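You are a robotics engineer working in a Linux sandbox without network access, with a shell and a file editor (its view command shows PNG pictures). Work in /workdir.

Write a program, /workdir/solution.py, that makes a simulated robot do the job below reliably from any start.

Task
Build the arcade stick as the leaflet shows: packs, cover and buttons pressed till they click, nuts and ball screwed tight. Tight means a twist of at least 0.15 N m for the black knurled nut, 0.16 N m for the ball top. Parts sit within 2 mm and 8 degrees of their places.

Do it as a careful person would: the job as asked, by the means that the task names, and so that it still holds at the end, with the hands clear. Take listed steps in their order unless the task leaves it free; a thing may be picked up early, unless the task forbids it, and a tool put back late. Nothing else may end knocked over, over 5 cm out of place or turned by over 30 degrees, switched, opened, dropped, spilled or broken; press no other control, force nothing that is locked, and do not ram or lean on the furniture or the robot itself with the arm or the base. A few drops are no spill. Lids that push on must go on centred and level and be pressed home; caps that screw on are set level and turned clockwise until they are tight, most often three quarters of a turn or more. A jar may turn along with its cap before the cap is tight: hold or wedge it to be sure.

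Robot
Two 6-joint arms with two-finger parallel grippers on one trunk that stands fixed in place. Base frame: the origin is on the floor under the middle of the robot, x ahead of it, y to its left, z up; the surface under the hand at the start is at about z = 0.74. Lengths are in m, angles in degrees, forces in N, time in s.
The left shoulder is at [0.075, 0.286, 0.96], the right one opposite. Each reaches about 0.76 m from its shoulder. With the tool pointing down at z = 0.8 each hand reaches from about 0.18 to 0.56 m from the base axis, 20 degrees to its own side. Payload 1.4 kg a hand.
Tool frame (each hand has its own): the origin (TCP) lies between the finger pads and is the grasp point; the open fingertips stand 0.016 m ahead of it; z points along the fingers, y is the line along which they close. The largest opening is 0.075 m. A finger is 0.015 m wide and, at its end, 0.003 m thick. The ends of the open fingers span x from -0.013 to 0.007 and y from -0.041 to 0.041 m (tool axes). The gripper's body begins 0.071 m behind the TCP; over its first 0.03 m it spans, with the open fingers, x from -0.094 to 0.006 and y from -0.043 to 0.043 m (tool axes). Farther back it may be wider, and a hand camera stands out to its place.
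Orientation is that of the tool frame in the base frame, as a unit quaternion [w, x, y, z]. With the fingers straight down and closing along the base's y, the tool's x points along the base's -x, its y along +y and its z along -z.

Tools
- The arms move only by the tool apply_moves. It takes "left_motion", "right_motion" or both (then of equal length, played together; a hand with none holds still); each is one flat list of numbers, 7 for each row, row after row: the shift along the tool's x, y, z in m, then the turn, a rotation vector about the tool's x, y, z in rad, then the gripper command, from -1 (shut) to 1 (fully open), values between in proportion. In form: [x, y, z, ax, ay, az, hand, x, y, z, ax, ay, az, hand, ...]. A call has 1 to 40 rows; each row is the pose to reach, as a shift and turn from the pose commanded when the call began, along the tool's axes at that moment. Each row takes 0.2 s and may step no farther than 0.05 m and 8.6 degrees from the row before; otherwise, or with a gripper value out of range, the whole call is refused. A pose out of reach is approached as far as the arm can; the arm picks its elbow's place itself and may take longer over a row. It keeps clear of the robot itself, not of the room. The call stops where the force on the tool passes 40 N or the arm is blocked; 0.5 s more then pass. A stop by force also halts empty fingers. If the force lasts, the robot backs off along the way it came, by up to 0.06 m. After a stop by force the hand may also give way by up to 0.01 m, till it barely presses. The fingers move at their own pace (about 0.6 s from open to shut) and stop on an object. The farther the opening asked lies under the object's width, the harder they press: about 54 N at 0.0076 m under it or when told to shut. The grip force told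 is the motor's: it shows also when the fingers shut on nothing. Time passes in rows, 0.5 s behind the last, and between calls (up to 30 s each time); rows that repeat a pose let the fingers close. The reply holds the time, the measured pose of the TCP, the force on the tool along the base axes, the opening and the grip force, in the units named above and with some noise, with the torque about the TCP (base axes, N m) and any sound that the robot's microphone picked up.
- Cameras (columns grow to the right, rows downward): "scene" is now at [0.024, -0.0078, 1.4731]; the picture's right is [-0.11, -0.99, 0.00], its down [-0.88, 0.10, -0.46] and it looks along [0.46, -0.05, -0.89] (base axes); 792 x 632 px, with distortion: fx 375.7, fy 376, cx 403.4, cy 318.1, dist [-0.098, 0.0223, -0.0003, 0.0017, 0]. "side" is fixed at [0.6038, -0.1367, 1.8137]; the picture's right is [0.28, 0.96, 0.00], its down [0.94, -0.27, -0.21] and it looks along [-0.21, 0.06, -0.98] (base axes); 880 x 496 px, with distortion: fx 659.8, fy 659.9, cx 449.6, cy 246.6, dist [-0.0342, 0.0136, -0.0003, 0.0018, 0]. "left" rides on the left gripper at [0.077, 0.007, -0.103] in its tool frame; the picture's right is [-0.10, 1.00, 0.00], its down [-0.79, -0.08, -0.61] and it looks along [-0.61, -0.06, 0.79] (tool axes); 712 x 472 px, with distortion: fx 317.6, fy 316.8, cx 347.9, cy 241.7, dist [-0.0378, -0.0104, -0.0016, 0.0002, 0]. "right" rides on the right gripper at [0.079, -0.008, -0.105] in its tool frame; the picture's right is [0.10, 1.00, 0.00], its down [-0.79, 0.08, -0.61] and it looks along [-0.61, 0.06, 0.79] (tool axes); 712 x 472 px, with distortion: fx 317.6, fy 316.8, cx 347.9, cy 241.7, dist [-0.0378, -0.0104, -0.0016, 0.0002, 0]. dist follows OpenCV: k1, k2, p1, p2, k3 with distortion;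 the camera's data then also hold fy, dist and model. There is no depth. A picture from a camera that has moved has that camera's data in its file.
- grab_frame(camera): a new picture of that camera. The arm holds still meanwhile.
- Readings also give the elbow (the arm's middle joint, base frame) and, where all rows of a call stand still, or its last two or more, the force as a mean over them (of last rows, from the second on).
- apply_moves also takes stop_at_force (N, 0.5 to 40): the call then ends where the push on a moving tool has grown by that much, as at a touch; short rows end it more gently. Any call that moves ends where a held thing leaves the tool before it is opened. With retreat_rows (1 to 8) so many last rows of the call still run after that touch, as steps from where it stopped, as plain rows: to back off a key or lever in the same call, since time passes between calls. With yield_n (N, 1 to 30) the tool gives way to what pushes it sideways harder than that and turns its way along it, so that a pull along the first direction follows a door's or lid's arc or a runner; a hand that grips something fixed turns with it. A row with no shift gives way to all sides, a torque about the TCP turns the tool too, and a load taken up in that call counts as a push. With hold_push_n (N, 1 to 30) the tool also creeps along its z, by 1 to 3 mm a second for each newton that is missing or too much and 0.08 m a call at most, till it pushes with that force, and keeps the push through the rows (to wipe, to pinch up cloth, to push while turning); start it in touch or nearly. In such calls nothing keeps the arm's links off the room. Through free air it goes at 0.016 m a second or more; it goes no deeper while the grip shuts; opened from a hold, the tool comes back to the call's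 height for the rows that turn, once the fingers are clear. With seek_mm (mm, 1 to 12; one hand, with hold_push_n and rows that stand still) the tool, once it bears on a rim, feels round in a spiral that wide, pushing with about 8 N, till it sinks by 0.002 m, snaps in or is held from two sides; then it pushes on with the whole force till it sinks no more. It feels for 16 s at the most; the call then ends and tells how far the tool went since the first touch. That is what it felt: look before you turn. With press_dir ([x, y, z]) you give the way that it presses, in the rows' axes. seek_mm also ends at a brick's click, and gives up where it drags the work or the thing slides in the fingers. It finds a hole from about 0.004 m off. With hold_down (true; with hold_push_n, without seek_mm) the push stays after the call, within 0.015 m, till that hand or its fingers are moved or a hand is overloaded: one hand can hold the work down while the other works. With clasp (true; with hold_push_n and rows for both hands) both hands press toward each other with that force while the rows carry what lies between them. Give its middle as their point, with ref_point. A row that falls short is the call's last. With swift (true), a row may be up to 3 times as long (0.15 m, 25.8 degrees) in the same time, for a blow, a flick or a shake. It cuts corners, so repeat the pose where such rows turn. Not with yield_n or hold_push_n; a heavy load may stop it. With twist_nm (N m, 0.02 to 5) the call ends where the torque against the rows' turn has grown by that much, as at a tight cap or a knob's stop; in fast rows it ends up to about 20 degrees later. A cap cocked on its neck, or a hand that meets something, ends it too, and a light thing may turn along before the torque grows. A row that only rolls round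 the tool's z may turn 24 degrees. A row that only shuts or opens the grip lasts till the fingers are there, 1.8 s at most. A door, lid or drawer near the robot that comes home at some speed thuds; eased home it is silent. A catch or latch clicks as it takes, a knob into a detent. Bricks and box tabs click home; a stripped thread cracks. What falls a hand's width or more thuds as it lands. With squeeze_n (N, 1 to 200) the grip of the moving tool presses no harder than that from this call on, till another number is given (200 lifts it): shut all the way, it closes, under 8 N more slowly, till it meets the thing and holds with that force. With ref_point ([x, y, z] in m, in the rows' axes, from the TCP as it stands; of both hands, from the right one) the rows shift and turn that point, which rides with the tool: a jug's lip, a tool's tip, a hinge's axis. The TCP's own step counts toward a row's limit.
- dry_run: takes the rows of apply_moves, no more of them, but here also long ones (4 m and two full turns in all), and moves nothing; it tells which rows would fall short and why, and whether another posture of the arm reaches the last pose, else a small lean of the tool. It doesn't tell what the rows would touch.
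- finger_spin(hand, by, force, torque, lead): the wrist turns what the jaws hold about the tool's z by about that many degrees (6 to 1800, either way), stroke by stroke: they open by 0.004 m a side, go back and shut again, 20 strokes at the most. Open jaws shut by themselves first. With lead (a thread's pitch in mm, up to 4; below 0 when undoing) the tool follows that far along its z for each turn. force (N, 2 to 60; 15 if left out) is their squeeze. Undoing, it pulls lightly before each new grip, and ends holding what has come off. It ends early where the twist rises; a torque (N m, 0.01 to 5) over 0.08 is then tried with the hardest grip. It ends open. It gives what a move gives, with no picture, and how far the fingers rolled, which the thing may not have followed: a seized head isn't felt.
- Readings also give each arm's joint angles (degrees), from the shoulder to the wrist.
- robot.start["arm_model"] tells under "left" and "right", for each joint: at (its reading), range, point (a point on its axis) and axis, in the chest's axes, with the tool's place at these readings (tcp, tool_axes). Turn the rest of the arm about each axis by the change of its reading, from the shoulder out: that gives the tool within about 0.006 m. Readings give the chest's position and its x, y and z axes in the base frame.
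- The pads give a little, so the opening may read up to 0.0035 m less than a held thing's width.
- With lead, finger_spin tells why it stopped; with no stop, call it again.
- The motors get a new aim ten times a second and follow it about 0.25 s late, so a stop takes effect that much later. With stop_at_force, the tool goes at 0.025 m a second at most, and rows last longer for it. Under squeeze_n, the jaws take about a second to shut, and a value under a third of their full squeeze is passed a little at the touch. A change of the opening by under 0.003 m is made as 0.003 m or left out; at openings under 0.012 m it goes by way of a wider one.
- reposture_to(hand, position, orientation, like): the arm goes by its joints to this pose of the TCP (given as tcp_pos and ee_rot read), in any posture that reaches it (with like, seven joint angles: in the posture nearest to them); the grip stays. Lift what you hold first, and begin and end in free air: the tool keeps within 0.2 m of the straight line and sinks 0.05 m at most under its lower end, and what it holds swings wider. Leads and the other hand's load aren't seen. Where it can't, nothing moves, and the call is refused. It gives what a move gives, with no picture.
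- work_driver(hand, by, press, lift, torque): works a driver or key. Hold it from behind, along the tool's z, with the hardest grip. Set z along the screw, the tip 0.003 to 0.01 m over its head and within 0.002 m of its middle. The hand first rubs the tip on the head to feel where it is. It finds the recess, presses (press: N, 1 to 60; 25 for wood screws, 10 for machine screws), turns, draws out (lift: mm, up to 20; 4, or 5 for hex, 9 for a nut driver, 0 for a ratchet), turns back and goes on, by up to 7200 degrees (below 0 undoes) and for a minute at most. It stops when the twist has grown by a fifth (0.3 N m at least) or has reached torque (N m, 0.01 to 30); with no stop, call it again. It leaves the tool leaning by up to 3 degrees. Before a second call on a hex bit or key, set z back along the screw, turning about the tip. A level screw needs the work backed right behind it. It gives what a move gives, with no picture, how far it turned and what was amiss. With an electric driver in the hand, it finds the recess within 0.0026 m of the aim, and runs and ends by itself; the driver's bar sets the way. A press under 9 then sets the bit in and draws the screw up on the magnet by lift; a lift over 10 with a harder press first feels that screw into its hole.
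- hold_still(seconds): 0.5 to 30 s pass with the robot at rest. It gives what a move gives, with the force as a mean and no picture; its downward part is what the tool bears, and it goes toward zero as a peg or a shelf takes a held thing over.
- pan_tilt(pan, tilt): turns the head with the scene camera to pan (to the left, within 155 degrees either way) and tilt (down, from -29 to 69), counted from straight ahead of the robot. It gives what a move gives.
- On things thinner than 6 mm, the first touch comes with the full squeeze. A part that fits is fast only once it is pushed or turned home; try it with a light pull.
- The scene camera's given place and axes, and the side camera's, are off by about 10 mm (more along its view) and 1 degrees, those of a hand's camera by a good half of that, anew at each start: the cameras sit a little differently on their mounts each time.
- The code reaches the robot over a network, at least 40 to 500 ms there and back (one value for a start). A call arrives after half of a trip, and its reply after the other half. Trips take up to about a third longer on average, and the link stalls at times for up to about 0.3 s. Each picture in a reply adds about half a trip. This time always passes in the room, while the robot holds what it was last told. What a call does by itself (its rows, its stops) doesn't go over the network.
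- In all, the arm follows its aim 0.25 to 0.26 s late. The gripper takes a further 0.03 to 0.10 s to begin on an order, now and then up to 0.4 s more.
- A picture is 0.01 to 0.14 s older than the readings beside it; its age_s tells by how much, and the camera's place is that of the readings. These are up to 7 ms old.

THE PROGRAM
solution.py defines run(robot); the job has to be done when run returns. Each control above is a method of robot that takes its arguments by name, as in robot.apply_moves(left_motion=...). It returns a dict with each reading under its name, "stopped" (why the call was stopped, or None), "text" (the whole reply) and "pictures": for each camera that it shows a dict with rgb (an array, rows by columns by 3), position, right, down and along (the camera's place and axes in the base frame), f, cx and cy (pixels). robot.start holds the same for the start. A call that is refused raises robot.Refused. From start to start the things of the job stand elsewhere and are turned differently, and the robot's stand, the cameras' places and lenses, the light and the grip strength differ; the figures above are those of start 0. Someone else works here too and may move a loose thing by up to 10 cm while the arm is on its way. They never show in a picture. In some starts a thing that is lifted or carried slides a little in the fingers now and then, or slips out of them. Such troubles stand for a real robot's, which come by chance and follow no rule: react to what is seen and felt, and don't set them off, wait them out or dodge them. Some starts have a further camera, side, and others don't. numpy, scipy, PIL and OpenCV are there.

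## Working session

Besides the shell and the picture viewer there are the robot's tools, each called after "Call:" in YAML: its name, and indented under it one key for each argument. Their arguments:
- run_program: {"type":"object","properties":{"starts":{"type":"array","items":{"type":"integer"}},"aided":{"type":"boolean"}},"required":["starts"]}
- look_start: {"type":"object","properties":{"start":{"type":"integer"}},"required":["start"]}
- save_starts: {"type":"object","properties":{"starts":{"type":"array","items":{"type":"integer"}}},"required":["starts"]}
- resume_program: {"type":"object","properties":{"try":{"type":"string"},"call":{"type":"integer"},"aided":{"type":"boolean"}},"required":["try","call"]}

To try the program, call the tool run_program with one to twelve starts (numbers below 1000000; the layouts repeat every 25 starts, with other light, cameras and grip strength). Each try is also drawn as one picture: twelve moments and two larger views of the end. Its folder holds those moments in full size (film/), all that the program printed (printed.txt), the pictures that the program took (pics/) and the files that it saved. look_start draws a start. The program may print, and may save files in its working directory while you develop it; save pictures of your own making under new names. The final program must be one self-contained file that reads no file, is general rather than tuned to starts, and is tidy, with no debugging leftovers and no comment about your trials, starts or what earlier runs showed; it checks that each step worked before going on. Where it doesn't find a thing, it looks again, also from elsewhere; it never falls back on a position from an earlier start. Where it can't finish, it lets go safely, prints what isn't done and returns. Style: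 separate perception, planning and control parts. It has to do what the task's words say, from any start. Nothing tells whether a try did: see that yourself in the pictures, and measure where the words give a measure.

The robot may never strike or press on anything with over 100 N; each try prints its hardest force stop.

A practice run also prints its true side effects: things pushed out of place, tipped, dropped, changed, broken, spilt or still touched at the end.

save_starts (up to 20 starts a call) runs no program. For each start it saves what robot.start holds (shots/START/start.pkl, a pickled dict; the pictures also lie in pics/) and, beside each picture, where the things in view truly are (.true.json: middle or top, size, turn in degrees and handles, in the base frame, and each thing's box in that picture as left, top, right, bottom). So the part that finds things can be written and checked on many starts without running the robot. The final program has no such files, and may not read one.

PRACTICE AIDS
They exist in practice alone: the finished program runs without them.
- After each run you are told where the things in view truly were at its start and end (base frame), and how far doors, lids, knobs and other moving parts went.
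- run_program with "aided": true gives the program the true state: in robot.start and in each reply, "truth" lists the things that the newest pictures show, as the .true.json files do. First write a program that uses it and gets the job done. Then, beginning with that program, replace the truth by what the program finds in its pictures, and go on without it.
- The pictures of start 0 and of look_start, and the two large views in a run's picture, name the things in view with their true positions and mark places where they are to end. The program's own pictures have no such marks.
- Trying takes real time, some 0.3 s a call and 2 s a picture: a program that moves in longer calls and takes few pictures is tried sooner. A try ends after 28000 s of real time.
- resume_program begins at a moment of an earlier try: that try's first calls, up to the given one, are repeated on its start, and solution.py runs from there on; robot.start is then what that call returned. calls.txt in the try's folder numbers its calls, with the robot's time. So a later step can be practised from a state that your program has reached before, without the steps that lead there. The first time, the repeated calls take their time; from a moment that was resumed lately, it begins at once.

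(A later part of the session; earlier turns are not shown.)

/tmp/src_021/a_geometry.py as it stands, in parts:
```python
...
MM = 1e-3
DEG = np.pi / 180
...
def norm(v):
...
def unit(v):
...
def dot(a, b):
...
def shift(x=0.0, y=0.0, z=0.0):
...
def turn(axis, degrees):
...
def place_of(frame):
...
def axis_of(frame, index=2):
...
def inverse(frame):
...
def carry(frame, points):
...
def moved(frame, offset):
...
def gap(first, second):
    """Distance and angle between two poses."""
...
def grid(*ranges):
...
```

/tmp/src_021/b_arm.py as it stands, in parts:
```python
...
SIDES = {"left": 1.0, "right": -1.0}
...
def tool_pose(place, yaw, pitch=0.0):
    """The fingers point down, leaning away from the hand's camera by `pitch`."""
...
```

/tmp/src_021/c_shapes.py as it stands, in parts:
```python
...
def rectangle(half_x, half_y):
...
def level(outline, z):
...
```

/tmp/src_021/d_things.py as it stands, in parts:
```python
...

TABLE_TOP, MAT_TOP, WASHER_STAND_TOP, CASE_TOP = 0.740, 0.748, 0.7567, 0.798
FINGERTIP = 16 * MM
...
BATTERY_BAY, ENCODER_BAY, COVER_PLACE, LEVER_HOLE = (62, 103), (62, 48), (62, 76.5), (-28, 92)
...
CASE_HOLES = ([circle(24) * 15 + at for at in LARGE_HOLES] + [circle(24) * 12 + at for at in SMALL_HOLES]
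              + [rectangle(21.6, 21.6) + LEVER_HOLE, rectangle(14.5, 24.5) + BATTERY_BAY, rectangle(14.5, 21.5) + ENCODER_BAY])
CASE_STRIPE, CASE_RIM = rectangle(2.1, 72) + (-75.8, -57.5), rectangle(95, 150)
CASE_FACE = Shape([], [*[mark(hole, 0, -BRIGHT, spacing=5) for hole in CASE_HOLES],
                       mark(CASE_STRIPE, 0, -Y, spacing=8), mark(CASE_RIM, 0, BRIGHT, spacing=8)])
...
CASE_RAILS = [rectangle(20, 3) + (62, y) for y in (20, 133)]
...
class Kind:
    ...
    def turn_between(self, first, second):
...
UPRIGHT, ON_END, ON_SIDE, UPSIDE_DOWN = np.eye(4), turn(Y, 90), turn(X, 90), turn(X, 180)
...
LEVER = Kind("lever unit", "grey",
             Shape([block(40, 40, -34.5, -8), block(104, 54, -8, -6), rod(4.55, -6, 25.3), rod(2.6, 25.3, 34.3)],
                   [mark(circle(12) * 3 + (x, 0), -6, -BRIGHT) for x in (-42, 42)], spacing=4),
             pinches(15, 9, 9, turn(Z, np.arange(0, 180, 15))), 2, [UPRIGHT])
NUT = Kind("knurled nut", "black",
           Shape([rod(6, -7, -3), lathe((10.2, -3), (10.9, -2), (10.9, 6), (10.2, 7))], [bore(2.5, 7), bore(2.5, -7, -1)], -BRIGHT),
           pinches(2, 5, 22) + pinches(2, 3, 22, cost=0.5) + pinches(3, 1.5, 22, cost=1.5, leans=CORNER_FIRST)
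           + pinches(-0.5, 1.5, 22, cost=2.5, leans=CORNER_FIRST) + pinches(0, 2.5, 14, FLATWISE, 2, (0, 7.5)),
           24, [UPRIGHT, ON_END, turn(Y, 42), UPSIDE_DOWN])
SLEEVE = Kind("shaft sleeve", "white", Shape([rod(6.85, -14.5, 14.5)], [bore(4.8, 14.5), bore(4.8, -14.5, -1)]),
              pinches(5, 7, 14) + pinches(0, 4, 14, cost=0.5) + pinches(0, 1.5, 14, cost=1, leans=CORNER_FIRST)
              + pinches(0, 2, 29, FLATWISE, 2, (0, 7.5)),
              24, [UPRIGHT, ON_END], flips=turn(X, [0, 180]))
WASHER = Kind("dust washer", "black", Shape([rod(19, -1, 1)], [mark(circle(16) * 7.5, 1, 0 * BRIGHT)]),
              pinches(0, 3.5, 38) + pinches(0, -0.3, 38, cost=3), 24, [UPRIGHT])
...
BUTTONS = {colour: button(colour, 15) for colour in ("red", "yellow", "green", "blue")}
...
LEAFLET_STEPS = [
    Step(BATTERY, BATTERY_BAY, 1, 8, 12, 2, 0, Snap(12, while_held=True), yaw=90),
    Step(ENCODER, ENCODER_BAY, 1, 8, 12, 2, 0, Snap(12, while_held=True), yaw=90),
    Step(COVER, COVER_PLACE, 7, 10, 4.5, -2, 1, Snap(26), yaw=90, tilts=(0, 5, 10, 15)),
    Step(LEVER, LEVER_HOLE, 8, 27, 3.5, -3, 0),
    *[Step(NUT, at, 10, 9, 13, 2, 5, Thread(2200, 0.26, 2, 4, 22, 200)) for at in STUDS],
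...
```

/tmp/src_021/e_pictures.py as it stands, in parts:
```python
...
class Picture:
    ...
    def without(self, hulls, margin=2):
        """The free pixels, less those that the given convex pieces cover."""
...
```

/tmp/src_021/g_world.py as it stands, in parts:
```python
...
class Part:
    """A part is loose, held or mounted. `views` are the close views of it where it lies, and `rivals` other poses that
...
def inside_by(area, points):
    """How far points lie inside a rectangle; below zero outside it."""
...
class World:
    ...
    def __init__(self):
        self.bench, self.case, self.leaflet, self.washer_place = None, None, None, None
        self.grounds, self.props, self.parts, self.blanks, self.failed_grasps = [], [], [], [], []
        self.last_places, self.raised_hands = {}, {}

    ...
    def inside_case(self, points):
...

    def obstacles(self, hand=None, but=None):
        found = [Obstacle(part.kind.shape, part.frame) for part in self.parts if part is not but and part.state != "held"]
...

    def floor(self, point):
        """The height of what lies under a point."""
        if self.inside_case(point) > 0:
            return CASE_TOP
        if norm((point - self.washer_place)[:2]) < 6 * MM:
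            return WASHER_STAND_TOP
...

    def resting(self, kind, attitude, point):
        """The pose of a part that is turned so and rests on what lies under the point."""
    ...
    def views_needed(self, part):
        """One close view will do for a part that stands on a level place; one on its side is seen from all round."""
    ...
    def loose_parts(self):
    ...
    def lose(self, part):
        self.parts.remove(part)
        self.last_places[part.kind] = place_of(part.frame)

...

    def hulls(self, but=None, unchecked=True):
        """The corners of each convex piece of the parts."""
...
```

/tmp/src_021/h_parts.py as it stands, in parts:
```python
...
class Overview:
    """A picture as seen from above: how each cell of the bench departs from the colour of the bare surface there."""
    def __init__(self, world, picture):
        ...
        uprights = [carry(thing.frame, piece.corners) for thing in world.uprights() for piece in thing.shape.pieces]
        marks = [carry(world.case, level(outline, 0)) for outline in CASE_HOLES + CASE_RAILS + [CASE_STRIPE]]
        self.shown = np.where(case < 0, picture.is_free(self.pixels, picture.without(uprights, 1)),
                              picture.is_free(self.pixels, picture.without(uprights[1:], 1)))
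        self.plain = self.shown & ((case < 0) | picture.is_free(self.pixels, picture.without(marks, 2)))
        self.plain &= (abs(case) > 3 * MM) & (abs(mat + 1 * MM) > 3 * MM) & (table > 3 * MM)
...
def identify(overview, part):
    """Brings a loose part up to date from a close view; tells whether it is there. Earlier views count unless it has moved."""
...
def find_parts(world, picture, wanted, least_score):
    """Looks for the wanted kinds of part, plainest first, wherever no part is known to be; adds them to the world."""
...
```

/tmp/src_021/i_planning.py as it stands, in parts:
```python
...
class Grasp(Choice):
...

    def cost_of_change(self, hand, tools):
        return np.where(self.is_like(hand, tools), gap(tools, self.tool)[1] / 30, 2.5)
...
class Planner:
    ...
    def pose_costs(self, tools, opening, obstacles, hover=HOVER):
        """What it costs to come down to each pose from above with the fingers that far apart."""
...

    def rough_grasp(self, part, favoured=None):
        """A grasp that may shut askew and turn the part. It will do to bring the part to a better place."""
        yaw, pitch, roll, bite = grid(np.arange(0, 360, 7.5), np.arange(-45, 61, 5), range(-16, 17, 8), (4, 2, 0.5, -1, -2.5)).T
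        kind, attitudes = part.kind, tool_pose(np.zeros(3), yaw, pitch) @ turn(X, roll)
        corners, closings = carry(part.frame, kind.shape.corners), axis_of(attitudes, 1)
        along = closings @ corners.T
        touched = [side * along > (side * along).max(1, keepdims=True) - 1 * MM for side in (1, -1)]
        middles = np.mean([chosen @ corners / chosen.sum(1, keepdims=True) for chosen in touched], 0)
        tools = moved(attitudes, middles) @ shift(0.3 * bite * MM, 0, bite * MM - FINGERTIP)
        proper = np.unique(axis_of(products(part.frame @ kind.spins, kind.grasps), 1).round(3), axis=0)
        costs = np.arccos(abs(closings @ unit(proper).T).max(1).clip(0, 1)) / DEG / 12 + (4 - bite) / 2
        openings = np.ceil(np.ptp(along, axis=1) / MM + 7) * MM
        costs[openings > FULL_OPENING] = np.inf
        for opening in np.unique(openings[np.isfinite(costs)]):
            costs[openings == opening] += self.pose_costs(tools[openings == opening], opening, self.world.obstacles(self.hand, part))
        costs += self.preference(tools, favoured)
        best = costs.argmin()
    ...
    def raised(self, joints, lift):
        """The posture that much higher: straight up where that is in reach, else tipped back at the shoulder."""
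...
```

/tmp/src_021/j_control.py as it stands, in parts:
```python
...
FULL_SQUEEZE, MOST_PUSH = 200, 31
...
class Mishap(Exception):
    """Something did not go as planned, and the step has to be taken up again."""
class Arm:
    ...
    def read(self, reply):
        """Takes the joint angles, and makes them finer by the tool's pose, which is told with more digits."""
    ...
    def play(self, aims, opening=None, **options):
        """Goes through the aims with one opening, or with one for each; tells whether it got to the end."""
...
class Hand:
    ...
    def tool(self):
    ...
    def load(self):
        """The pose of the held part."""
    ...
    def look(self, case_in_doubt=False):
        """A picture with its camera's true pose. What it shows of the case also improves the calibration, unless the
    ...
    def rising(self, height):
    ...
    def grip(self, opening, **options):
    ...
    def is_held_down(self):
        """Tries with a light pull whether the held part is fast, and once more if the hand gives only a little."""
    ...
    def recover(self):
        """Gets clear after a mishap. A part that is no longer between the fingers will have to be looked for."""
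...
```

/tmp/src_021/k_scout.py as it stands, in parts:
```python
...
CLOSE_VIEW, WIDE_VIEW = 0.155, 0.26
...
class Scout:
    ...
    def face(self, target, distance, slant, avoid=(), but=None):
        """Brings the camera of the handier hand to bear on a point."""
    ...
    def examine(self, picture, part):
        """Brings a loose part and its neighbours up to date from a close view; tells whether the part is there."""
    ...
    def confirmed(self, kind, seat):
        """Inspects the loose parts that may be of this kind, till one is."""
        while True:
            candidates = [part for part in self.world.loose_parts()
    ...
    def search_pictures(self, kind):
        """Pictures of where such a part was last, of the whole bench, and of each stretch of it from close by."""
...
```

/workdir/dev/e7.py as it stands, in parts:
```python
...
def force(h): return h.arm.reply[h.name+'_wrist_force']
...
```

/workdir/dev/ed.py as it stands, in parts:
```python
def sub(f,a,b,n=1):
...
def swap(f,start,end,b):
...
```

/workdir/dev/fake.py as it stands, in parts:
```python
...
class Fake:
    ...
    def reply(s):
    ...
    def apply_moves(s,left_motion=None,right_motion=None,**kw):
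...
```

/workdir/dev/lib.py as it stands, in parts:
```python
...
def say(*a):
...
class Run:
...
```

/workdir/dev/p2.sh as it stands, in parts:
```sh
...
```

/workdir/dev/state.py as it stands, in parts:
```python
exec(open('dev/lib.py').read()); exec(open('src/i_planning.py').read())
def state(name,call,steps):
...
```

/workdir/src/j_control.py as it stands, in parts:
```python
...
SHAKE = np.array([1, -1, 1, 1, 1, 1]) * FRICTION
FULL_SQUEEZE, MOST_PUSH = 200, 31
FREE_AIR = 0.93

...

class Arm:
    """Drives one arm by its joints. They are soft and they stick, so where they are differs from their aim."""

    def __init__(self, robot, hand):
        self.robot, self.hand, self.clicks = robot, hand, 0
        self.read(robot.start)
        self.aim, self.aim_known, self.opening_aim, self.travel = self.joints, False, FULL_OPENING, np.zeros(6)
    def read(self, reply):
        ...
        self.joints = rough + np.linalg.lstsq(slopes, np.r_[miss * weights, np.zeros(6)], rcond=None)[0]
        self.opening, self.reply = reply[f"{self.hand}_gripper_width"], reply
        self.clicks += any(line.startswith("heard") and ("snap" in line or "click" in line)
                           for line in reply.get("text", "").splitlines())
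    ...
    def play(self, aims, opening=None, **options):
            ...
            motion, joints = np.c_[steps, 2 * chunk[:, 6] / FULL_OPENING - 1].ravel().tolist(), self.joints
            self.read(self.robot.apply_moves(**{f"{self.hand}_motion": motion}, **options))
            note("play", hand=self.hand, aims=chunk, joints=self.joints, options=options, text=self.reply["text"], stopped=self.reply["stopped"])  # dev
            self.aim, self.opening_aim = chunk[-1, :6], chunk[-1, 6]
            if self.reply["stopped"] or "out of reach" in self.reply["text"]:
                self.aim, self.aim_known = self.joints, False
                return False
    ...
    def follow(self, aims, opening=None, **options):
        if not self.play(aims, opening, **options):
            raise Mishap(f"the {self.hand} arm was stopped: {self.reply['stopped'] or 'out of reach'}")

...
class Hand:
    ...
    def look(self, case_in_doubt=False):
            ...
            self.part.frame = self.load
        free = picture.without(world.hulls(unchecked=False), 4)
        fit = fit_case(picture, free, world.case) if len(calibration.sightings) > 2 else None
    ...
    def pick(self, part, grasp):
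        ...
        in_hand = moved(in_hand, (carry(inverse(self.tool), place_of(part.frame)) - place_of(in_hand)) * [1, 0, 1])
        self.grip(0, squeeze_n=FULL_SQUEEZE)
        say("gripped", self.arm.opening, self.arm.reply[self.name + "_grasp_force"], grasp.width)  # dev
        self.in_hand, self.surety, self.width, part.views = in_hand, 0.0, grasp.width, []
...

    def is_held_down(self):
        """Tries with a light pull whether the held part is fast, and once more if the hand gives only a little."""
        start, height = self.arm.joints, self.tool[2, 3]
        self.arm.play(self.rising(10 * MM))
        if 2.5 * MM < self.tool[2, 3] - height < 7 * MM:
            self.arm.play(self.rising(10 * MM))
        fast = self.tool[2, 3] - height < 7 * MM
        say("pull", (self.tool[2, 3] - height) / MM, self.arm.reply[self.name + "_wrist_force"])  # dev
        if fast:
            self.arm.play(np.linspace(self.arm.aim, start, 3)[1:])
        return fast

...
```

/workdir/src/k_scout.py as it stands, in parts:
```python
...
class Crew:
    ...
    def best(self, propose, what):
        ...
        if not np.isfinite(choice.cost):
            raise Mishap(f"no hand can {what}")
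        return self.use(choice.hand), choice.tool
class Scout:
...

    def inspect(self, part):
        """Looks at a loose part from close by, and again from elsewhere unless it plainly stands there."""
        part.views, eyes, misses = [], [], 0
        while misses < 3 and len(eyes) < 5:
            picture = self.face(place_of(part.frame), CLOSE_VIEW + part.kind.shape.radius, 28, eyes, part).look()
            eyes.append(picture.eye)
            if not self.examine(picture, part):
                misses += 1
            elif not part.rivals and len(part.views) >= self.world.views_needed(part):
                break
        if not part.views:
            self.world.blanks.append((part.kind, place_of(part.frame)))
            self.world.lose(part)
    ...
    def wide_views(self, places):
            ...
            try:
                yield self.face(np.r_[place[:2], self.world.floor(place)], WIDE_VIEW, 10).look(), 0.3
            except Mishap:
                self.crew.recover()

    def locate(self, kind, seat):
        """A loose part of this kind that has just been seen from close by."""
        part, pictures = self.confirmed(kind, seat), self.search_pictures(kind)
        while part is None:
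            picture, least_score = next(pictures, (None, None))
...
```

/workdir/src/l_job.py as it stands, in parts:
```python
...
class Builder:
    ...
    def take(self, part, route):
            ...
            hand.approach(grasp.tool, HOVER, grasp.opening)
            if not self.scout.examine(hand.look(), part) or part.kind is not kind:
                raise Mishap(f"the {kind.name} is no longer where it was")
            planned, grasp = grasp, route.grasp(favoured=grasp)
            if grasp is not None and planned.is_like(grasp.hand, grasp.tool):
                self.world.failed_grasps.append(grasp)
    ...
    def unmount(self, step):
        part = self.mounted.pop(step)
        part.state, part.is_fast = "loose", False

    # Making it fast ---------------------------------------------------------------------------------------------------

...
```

View /workdir/v/a.png

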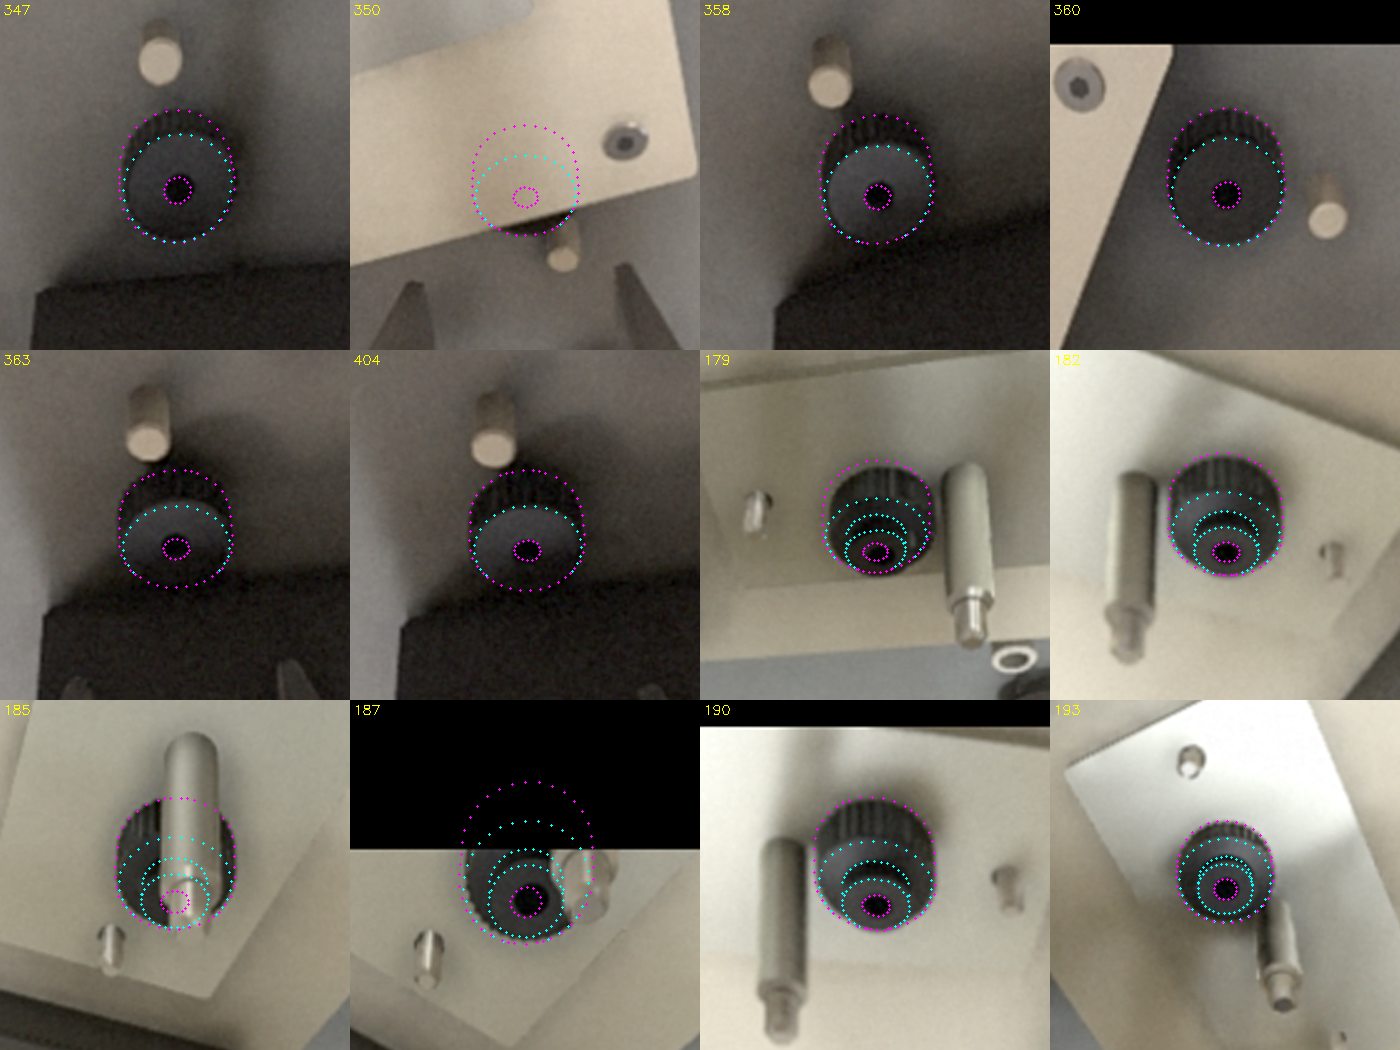

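```bash
cd /workdir; cat > /tmp/t7.py <<'EOF'
exec(open('dev/lib.py').read())
import re
F=[]
for d in sorted(glob.glob('runs/0[12][18]_start3[6-8]*')):
    L=pickle.load(open(d+'/log.pkl','rb')); S=open(d+'/say.txt').read().splitlines(); plays={l['call']:l for l in L if l['tag']=='play'}
    for s in S:
        if ' gripped ' in s:
            l=plays.get(int(s.split()[0])+1)
            if l and len(l['aims'])>1:
                m=re.search(l['hand']+r'_wrist_force: \[(.*?)\]',l['text']); F.append((float(m[1].split(',')[2]),l['joints'][2]))
F=np.array(F); print(len(F),np.percentile(F[:,0],[0,1,5,25,50,75,95,100])); print(F[F[:,0].argsort()[:8]])
EOF
python3 /tmp/t7.py; grep -h " pull " runs/014_*/say.txt | awk '$4>6' | sed 's/.*, //;s/\]//' | sort -n | awk '{a[NR]=$1} END{print NR,a[1],a[2],a[3],a[int(NR/2)],a[NR]}'; grep -h " pull " runs/018_*/say.txt runs/021_*/say.txt | awk '$4<3' | sed 's/.*, //;s/\]//' | sort -n | tr '\n' ' '; sed -n 1,12p src/a_geometry.py
```

```text
521 [-3.8 -3.2 -2.7 -2.  -1.5 -1.1 -0.5  0.6]
[[ -3.8  102.05]
 [ -3.6  109.01]
 [ -3.3   58.91]
 [ -3.3   79.91]
 [ -3.3  100.26]
 [ -3.2   84.54]
 [ -3.2   55.17]
 [ -3.1  137.79]]
110 -3.0 -2.9 -2.7 -1.6 0.5
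-11.9 -11.9 -11.8 -11.8 -11.6 -11.5 -11.3 -11.2 -11.0 -10.9 -10.8 -10.4 -10.3 -10.2 -10.1 -10.1 -10.0 -10.0 -9.7 -9.6 -9.5 -9.5 -9.3 -9.3 -9.2 -9.2 -9.1 -8.9 -8.7 -8.7 -8.7 -8.7 -8.6 -8.5 -8.5 -8.5 -8.3 -8.2 -8.2 -8.2 -7.8 -7.7 -7.6 -7.6 -7.6 -7.2 -7.1 -7.0 -7.0 -7.0 -6.2 -6.1 -6.0 -5.9 -5.9 -5.9 -5.8 -5.5 -5.4 -5.2 -4.9 -4.7 -4.2 -3.5 -3.3 -2.7 -1.9 -1.7 -0.7 -0.6 1.1 """Builds the arcade stick that the leaflet shows.

The file has five parts: geometry and models, perception, planning, control, and the job itself.
Lengths are in metres and angles in degrees. A pose is a 4 x 4 matrix; most helpers take stacks of them.
"""
import copy
import itertools
from collections import Counter
from dataclasses import dataclass, field

import cv2
import numpy as np
```

```bash
cd /workdir; cat > /tmp/e6.py <<'EOF'
exec(open('dev/ed.py').read())
C='j_control.py'; P='i_planning.py'; G='g_world.py'; H='h_parts.py'; K='k_scout.py'; J='l_job.py'; D='d_things.py'
sub('a_geometry.py',"from dataclasses import dataclass, field\n","from contextlib import suppress\nfrom dataclasses import dataclass, field, replace\n")
# pull test
swap(C,'    def is_held_down(self):','        say("pull"','''    def is_held_down(self):
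        """Tries whether the held part is fast: pulls a little farther each time, till the hand rises or feels the pull."""
        arm, start, height = self.arm, self.arm.joints, self.tool[2, 3]
        arm.play(self.rising(10 * MM))
        for _ in range(4):
            if self.tool[2, 3] < height + 7 * MM and arm.force[2] > -LIGHT_PULL:
                arm.play([self.planner.raised(arm.aim, 4 * MM)])
        fast = self.tool[2, 3] < height + 7 * MM
''')
sub(C,"            self.arm.play(np.linspace(self.arm.aim, start, 3)[1:])\n","            arm.play(np.linspace(arm.aim, start, 3)[1:])\n")
sub(C,"FULL_SQUEEZE, MOST_PUSH = 200, 31\n","FULL_SQUEEZE, GENTLE_SQUEEZE, MOST_PUSH, LIGHT_PULL = 200, 14, 31, 5.5\n")
sub(C,'''        self.opening, self.reply = reply[f"{self.hand}_gripper_width"], reply
''','''        self.opening, self.force = reply[f"{self.hand}_gripper_width"], reply[f"{self.hand}_wrist_force"]
        self.reply = reply  # dev
''')
sub(C,'''            self.read(self.robot.apply_moves(**{f"{self.hand}_motion": motion}, **options))
''','''            reply = self.robot.apply_moves(**{f"{self.hand}_motion": motion}, **options)
            self.read(reply)
''')
sub(C,'''            if self.reply["stopped"] or "out of reach" in self.reply["text"]:
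''','''            self.trouble = reply["stopped"] or "out of reach" * ("out of reach" in reply["text"])
            if self.trouble:
''')
sub(C,'''was stopped: {self.reply['stopped'] or 'out of reach'}")''','''was stopped: {self.trouble}")''')
sub(C,"        self.robot, self.hand, self.clicks = robot, hand, 0\n","        self.robot, self.hand, self.clicks, self.trouble = robot, hand, 0, None\n")
sub(C,'''        self.grip(0, squeeze_n=FULL_SQUEEZE)
        say("gripped"''','''        self.grip(0, squeeze_n=GENTLE_SQUEEZE if grasp.is_rough else FULL_SQUEEZE)
        say("gripped"''')
# out of reach
sub(C,'''class Arm:
''','''class OutOfReach(Mishap):
    """No hand can get to where it would have to be."""


class Arm:
''')
sub(K,'''raise Mishap(f"no hand can {what}")''','''raise OutOfReach(f"no hand can {what}")''')
swap(K,'        part.views, eyes, misses = [], [], 0\n','        if not part.views:\n','''        part.views, eyes, misses = [], [], 0
        with suppress(OutOfReach):
            while misses < 3 and len(eyes) < 5 and part in self.world.parts:
                picture = self.face(place_of(part.frame), CLOSE_VIEW + part.kind.shape.radius, 28, eyes, part).look()
                eyes.append(picture.eye)
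                if not self.examine(picture, part):
                    misses += 1
                elif not part.rivals and len(part.views) >= self.world.views_needed(part):
                    break
''')
sub(K,'''            try:
                yield self.face(np.r_[place[:2], self.world.floor(place)], WIDE_VIEW, 10).look(), 0.3
            except Mishap:
                self.crew.recover()
''','''            with suppress(OutOfReach):
                yield self.face(np.r_[place[:2], self.world.floor(place)], WIDE_VIEW, 10).look(), 0.3
''')
sub(K,'''        """A loose part of this kind that has just been seen from close by."""
        part, pictures = self.confirmed(kind, seat), self.search_pictures(kind)
''','''        """A loose part of this kind that has just been seen from close by. One that has got lost is looked for first."""
        part, pictures = None if kind in self.world.last_places else self.confirmed(kind, seat), self.search_pictures(kind)
''')
sub(G,'''        self.parts.remove(part)
        self.last_places''','''        self.parts = [other for other in self.parts if other is not part]
        self.last_places''')
sub(J,'''        part.state, part.is_fast = "loose", False
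''','''        part.state, part.is_fast = "loose", False
        self.scout.inspect(part)
''')
# the plate as ground
sub(D,"TABLE_TOP, MAT_TOP, WASHER_STAND_TOP, CASE_TOP = 0.740, 0.748, 0.7567, 0.798","TABLE_TOP, MAT_TOP, WASHER_STAND_TOP, CASE_TOP, PLATE_TOP = 0.740, 0.748, 0.7567, 0.798, 0.800")
sub(D,'''              + [rectangle(21.6, 21.6) + LEVER_HOLE, rectangle(14.5, 24.5) + BATTERY_BAY, rectangle(14.5, 21.5) + ENCODER_BAY])
''','''              + [rectangle(21.6, 21.6) + LEVER_HOLE, rectangle(14.5, 24.5) + BATTERY_BAY, rectangle(14.5, 21.5) + ENCODER_BAY])
PLATE_AREA = np.add([[-52, -27], [52, 27]], LEVER_HOLE) * MM
''')
sub(G,'''    def obstacles(self, hand=None, but=None):''','''    def is_on_plate(self, point):
        """Whether a point lies over the plate of the mounted lever unit."""
        return (any(part.kind is LEVER and part.state == "mounted" for part in self.parts)
                and inside_by(PLATE_AREA, carry(inverse(self.case), point)) > 0)

    def dark_marks(self):
        """The outlines of what shows dark on the case."""
        outlines = [carry(self.case, level(outline, 0)) for outline in CASE_HOLES + CASE_RAILS + [CASE_STRIPE]]
        return [outline for outline in outlines if not self.is_on_plate(outline.mean(0))]

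    def obstacles(self, hand=None, but=None):''')
sub(G,"            return CASE_TOP\n","            return PLATE_TOP if self.is_on_plate(point) else CASE_TOP\n")
sub(H,'''        marks = [carry(world.case, level(outline, 0)) for outline in CASE_HOLES + CASE_RAILS + [CASE_STRIPE]]
''','')
sub(H,"picture.without(marks, 2)","picture.without(world.dark_marks(), 2)")
swap(G,'    def hulls(self',None,'''    def hulls(self, but=None, unchecked=True, sunken=False):
        """The corners of each convex piece of the parts. Sunken pieces are those that a loose part may lie on."""
        return [hull for part in self.parts if part is not but and (unchecked or part.views or part.state != "loose")
                for hull in (carry(part.frame, piece.corners) for piece in part.kind.shape.pieces)
                if sunken or part.state != "mounted" or hull[:, 2].max() > PLATE_TOP + 0.5 * MM]


''')
sub(C,"world.hulls(unchecked=False), 4)","world.hulls(unchecked=False, sunken=True), 4)")
# take
sub(G,"self.blanks, self.failed_grasps = [], [], [], [], []","self.blanks, self.missed_places, self.failed_grasps = [], [], [], [], [], []")
swap(J,'            if not self.scout.examine(hand.look(), part)','            if grasp is not None and planned','''            planned, before = grasp, part.frame
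            if not self.scout.is_still_there(hand.look(), part):
                raise Mishap(f"the {kind.name} is no longer where it was")
            grasp = planned.following(kind, before, part.frame) or route.grasp(favoured=planned)
''')
sub(K,'''    def inspect(self, part):''','''    def is_still_there(self, picture, part):
        """Examines a part once more. Where one was missed before and then found again, it is just hard to see."""
        kind, place = part.kind, place_of(part.frame)
        there = self.examine(picture, part) or any(norm(place - other) < 4 * MM for other in self.world.missed_places)
        if not there:
            self.world.missed_places.append(place)
        return there and part.kind is kind

    def inspect(self, part):''')
sub(P,'''    def cost_of_change(self''','''    def following(self, kind, before, after):
        """A rough grasp is hard to come by, so it moves along with a part that has hardly moved; else None."""
        if self.is_rough and gap(before, after)[0] < 3 * MM and kind.turn_between(before, after) < 15:
            return replace(self, tool=moved(self.tool, (place_of(after) - place_of(before)) * [1, 1, 0]))
        return None

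    def cost_of_change(self''')
swap(P,'    def rough_grasp(self','        proper = ','''    def rough_grasp(self, part, favoured=None):
        """A grasp that may shut askew and turn the part, and brush what it lies on. It will do to bring it to a better place."""
        yaw, pitch, roll, bite = grid(np.arange(0, 360, 7.5), np.arange(-45, 61, 5), range(-16, 17, 8), (7, 5, 3, 1, -1, -3)).T
        kind, attitudes = part.kind, tool_pose(np.zeros(3), yaw, pitch) @ turn(X, roll)
        corners, closings = carry(part.frame, kind.shape.corners), axis_of(attitudes, 1)
        along, depths = closings @ corners.T, axis_of(attitudes) @ corners.T
        touched = [side * along > (side * along).max(1, keepdims=True) - 1 * MM for side in (1, -1)]
        middles = np.mean([chosen @ corners / chosen.sum(1, keepdims=True) for chosen in touched], 0)
        ahead = np.max([np.where(chosen, depths, np.inf).min(1) for chosen in touched], 0) - dot(middles, axis_of(attitudes))
        tools = moved(attitudes, middles) @ shift(1 * MM, 0, ahead + bite * MM - FINGERTIP)
''')
sub(P,"/ DEG / 12 + (4 - bite) / 2\n","/ DEG / 12 + (7 - bite) ** 2 / 16\n")
sub(P,'''            costs[openings == opening] += self.pose_costs(tools[openings == opening], opening, self.world.obstacles(self.hand, part))
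''','''            chosen = openings == opening
            costs[chosen] += self.pose_costs(moved(tools[chosen], 1 * MM * Z), opening, self.world.obstacles(self.hand, part))
''')
EOF
python3 /tmp/e6.py; grep -n "arm.reply\|self.reply" src/*.py | grep -v "# dev"; cat > /tmp/t8.py <<'EOF'
exec(open('dev/state.py').read())
for name,call,steps in (('018_start373',195,5),('021_start385',137,4),('021_start385',154,4),('021_start385',193,4)):
    r,W,PL=state(name,call,steps)
    p=min([p for p in W.parts if p.kind is NUT and p.state=='loose'],key=lambda p:p.frame[0,3]); p.frame=[l for l in r.L if l['tag']=='fit' and l['call']<=call and l['kind']==NUT.name and norm(place_of(l['frame']-p.frame))<.02][-1]['frame']
    for h in SIDES:
        t0=time.time(); g=PL[h].rough_grasp(p)
        if not np.isfinite(g.cost): continue
        c=carry(inverse(g.tool)@p.frame,NUT.shape.corners)/MM; e=[c[s*c[:,1]>(s*c[:,1]).max()-1] for s in (1,-1)]
        print(name,call,h,'%.1fs cost %.1f'%(time.time()-t0,g.cost),'axis',axis_of(p.frame),'closing',axis_of(g.tool,1),'z',axis_of(g.tool),'bites',[round(16-x[:,2].min(),1) for x in e],'x',[round(x[:,0].mean(),1) for x in e],'tips z',carry(g.tool,np.array([[0,g.opening/2,.016],[0,-g.opening/2,.016]]))[:,2]/MM)
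EOF
python3 /tmp/t8.py
```

```text
018_start373 195 left 0.7s cost 6.4 axis [-0.67 -0.05  0.74] closing [-0.79  0.61  0.  ] z [-0.16 -0.21 -0.97] bites [np.float64(1.0), np.float64(3.5)] x [np.float64(-1.7), np.float64(-0.3)] tips z [751.86 751.86]
021_start385 137 left 0.7s cost 5.8 axis [-0.64  0.21  0.74] closing [ 0.85  0.52 -0.14] z [-0.21  0.08 -0.98] bites [np.float64(3.2), np.float64(1.0)] x [np.float64(0.1), np.float64(-2.1)] tips z [750.71 754.82]
021_start385 137 right 0.6s cost 6.9 axis [-0.64  0.21  0.74] closing [0.79 0.61 0.  ] z [-0.16  0.21 -0.97] bites [np.float64(-1.0), np.float64(-0.8)] x [np.float64(-1.0), np.float64(-1.0)] tips z [755.9 755.9]
021_start385 154 left 0.7s cost 1.9 axis [-0.17  0.03  0.99] closing [-0.83  0.55 -0.12] z [-0.19 -0.48 -0.86] bites [np.float64(5.0), np.float64(5.8)] x [np.float64(-0.5), np.float64(-1.5)] tips z [749.77 753.26]
021_start385 154 right 0.6s cost 3.5 axis [-0.17  0.03  0.99] closing [0.79 0.61 0.  ] z [-0.16  0.21 -0.97] bites [np.float64(1.2), np.float64(1.0)] x [np.float64(-1.8), np.float64(-0.2)] tips z [754.87 754.87]
021_start385 193 left 0.7s cost 2.8 axis [-0. -0.  1.] closing [-0.87  0.5   0.  ] z [-0.17 -0.3  -0.94] bites [np.float64(3.0), np.float64(3.3)] x [np.float64(-0.7), np.float64(-1.3)] tips z [751.16 751.16]
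021_start385 193 right 0.6s cost 2.1 axis [-0. -0.  1.] closing [-0.79  0.61  0.  ] z [-0.16 -0.21 -0.97] bites [np.float64(3.1), np.float64(3.0)] x [np.float64(-1.3), np.float64(-0.7)] tips z [751.17 751.17]
```

```bash
cd /workdir; cat > /tmp/t9.py <<'EOF'
exec(open('dev/state.py').read()); LOUD[0]=1
r,W,PL=state('021_start378',177,4); M=to_mine(r); true=carry(M,np.array([.489,.006,.808])); print('true',true/MM,[l['call'] for l in r.looks if 170<l['call']<200])
W.parts=[p for p in W.parts if not (p.kind is NUT and p.frame[1,3]>.05)]
base=list(W.parts)
for c in (177,179,182,185,190,193):
    W.parts=list(base); pic=r.pic(c); find_parts(W,pic,[NUT],.3)
    print(pic.call,'found',[(p.kind.name,(place_of(p.frame)-true)/MM,round(p.support,2),axis_of(p.frame)[2].round(2)) for p in W.parts if p not in base])
W.parts=list(base); p=Part(NUT,W.resting(NUT,UPRIGHT,true+[.004,-.005,0])); W.parts.append(p)
for c in (179,182,185,190,193): identify(Overview(W,r.pic(c)),p)
t0=time.time(); st=LEAFLET_STEPS[4]
exec(open('dev/t_mc.py').read().split('for s in range(25)')[0].split('\n',1)[1]); print(follow(W,PL,p,st),time.time()-t0)
EOF
python3 /tmp/t9.py
```

```text
true [478.04   6.89 808.  ] [177, 179, 182, 185, 187, 190, 193, 195, 198]
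177 found [('knurled nut', array([-1.12, -0.98, -1.  ]), np.float64(0.8), np.float64(1.0))]
179 found [('knurled nut', array([181.61,  12.58, -58.78]), np.float64(0.54), np.float64(0.74))]
182 found [('knurled nut', array([-0.76,  2.68, -1.  ]), np.float64(0.35), np.float64(1.0))]
185 found [('knurled nut', array([-2.15, -9.19,  2.9 ]), np.float64(0.51), np.float64(0.0))]
190 found [('knurled nut', array([ 0.4 ,  3.53, -1.  ]), np.float64(0.47), np.float64(1.0))]
193 found [('knurled nut', array([ 1.59, -0.63, -1.  ]), np.float64(0.49), np.float64(1.0))]
identify knurled nut -> knurled nut views 1 rivals 0 score 1.10 tilt 179 slant 46 [-4.95  7.12  0.08] [477.08   9.02 807.08]
identify knurled nut -> knurled nut views 2 rivals 0 score 1.35 tilt 179 slant 43 [ 0.81 -1.8   1.33] [477.9    7.22 808.41]
identify knurled nut -> knurled nut views 3 rivals 0 score 0.95 tilt 180 slant 40 [-0.3  -0.35 -0.58] [477.6    6.87 807.82]
identify knurled nut -> knurled nut views 4 rivals 0 score 1.34 tilt 179 slant 45 [ 0.64 -0.08 -0.02] [478.24   6.78 807.8 ]
identify knurled nut -> knurled nut views 4 rivals 0 score 1.66 tilt 179 slant 24 [-0.11 -0.05  0.12] [478.13   6.73 807.92]
L48>41 L23>25 L12>30  23.843197107315063
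```

```bash
cd /workdir; cat > /tmp/t10.py <<'EOF'
exec(open('dev/state.py').read())
import re
for d in sorted(glob.glob('runs/0[12][18]_start3[6-8]*'))[int(sys.argv[1])::int(sys.argv[2])]:
    if '378' in d: continue
    S=open(d+'/say.txt').read().splitlines(); marks=[(int(s.split()[0]),int(s.split()[3])) for s in S if '=====' in s]
    r=Run(d); out=[]
    wide=[l['call'] for l in r.looks if l['seen'] and abs(norm(place_of(l['camera'])-place_of([x for x in r.L if x['tag']=='case'][0]['case']))-.27)<.025 and l['call']>140]
    for c in wide[:3]:
        step=[k for cc,k in marks if cc<=c][-1]; _,W,PL=state(d,c,step+1); W.parts=[p for p in W.parts if p.state=='mounted']; base=list(W.parts)
        find_parts(W,r.pic(c),[NUT,WASHER,SLEEVE,BUTTONS['white']],.3)
        out+=['%d:%s %.2f'%(step,p.kind.name,p.support) for p in W.parts if p not in base and W.inside_case(place_of(p.frame))>0]
    print(d[-3:],len(wide),out,flush=True)
EOF
time bash dev/p2.sh /tmp/t10.py
```

```text
362 14 ['5:white button 0.32']
363 9 ['6:knurled nut 0.65']
364 18 []
365 12 []
366 22 ['6:knurled nut 0.50']
367 9 []
368 10 ['4:shaft sleeve 0.45']
369 13 ['4:white button 0.35', '4:shaft sleeve 0.32', '5:white button 0.40', '5:shaft sleeve 0.39']
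370 15 ['5:white button 0.45', '5:shaft sleeve 0.64', '5:white button 0.48', '5:dust washer 0.47', '5:shaft sleeve 0.46']
371 11 ['4:white button 0.37', '4:white button 0.47', '4:shaft sleeve 0.51', '5:white button 0.51', '5:shaft sleeve 0.71']
372 12 ['4:white button 0.35']
373 19 []
374 9 []
375 15 []
376 11 []
377 24 ['4:shaft sleeve 0.52']
379 14 ['4:shaft sleeve 0.51', '5:white button 0.31', '5:dust washer 0.54']
380 10 []
381 7 ['8:shaft sleeve 0.45']
382 11 ['5:knurled nut 0.45']
383 20 ['4:white button 0.32']
384 10 []
385 22 ['4:white button 0.41']
real	0m47.515s
user	1m29.060s
sys	0m0.488s
```

```bash
cd /workdir; cat > /tmp/e7.py <<'EOF'
exec(open('dev/ed.py').read())
sub('k_scout.py','''        """Inspects the loose parts that may be of this kind, till one is."""
''','''        """Inspects what seems to lie on the case, where it is in the way, and then what may be of this kind, till one is."""
        for part in self.world.loose_parts():
            if not part.views and self.world.inside_case(place_of(part.frame)) > 0:
                self.inspect(part)
''')
EOF
python3 /tmp/e7.py; cat > /tmp/t11.py <<'EOF'
exec(open('dev/state.py').read())
for d in sorted(glob.glob('runs/0[12][18]_start3[6-8]*'))[int(sys.argv[1])::int(sys.argv[2])]:
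    if '378' in d: continue
    S=open(d+'/say.txt').read().splitlines(); marks=[(int(s.split()[0]),int(s.split()[3])) for s in S if '=====' in s]
    r=Run(d); out=[]; rng=np.random.default_rng(1)
    for c in [int(s.split()[0]) for s in S if ' SEATED ' in s][:4]:
        step=[k for cc,k in marks if cc<c][-1]; _,W,PL=state(d,c,step+1); base=[p for p in W.parts if p.state=='mounted']; W.parts=list(base); pic=r.pic(c)
        find_parts(W,pic,[NUT,SLEEVE],.15); ph=[p for p in W.parts if p not in base and W.inside_case(place_of(p.frame))>0]
        for k in (NUT,SLEEVE): ph.append(Part(k,W.resting(k,UPRIGHT,carry(W.case,np.array([-.028+rng.uniform(-.04,.04),.092+rng.uniform(-.025,.025),0])))))
        ov=Overview(W,pic)
        for p in ph:
            W.parts=base+[p]; identify(ov,p); out.append((round(p.support,2),step,p.kind.name[:5],c))
    print(d[-3:],len(out),[(float(a),*b) for a,*b in sorted(out)[::-1][:3]],flush=True)
EOF
time bash dev/p2.sh /tmp/t11.py
```

```text
362 12 [(0.62, 3, 'shaft', 114), (0.6, 3, 'shaft', 114), (0.5, 4, 'shaft', 209)]
363 12 [(0.52, 3, 'shaft', 134), (0.5, 6, 'knurl', 313), (0.46, 3, 'knurl', 134)]
364 10 [(0.53, 6, 'knurl', 435), (0.47, 6, 'shaft', 435), (0.46, 3, 'shaft', 147)]
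365 10 [(0.53, 5, 'shaft', 277), (0.5, 5, 'shaft', 277), (0.5, 3, 'shaft', 120)]
366 9 [(0.54, 3, 'shaft', 117), (0.48, 3, 'knurl', 117), (0.45, 5, 'shaft', 268)]
367 10 [(0.79, 6, 'white', 303), (0.58, 6, 'shaft', 303), (0.42, 6, 'knurl', 303)]
368 9 [(0.68, 3, 'shaft', 142), (0.58, 4, 'shaft', 217), (0.45, 6, 'knurl', 315)]
369 8 [(0.45, 4, 'knurl', 210), (0.39, 6, 'knurl', 316), (0.39, 5, 'shaft', 291)]
370 9 [(0.59, 3, 'shaft', 130), (0.55, 5, 'shaft', 286), (0.5, 3, 'knurl', 130)]
371 10 [(0.7, 6, 'shaft', 362), (0.52, 3, 'shaft', 179), (0.44, 6, 'shaft', 362)]
372 10 [(0.53, 3, 'shaft', 121), (0.45, 3, 'knurl', 121), (0.43, 4, 'shaft', 200)]
373 9 [(0.61, 7, 'knurl', 289), (0.57, 3, 'shaft', 115), (0.49, 6, 'shaft', 270)]
374 11 [(0.67, 6, 'shaft', 324), (0.45, 4, 'knurl', 206), (0.44, 4, 'shaft', 206)]
375 11 [(0.87, 6, 'shaft', 326), (0.83, 6, 'shaft', 326), (0.47, 6, 'knurl', 326)]
376 10 [(0.52, 4, 'shaft', 220), (0.44, 3, 'shaft', 145), (0.4, 5, 'knurl', 295)]
377 12 [(0.53, 6, 'shaft', 329), (0.46, 3, 'shaft', 154), (0.44, 3, 'shaft', 154)]
379 11 [(0.53, 4, 'shaft', 235), (0.5, 5, 'shaft', 314), (0.45, 6, 'knurl', 336)]
380 11 [(0.78, 5, 'white', 292), (0.5, 6, 'shaft', 311), (0.47, 5, 'shaft', 292)]
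381 8 [(0.6, 3, 'shaft', 112), (0.46, 3, 'knurl', 112), (0.44, 4, 'shaft', 187)]
382 11 [(0.6, 6, 'knurl', 369), (0.56, 5, 'knurl', 350), (0.49, 5, 'shaft', 350)]
383 10 [(0.69, 3, 'shaft', 145), (0.68, 3, 'shaft', 145), (0.53, 3, 'knurl', 145)]
384 12 [(0.52, 5, 'shaft', 303), (0.5, 5, 'shaft', 303), (0.39, 4, 'shaft', 224)]
385 10 [(0.52, 6, 'shaft', 436), (0.49, 4, 'shaft', 285), (0.43, 5, 'shaft', 416)]
real	2m25.140s
user	4m37.381s
sys	0m0.500s
```

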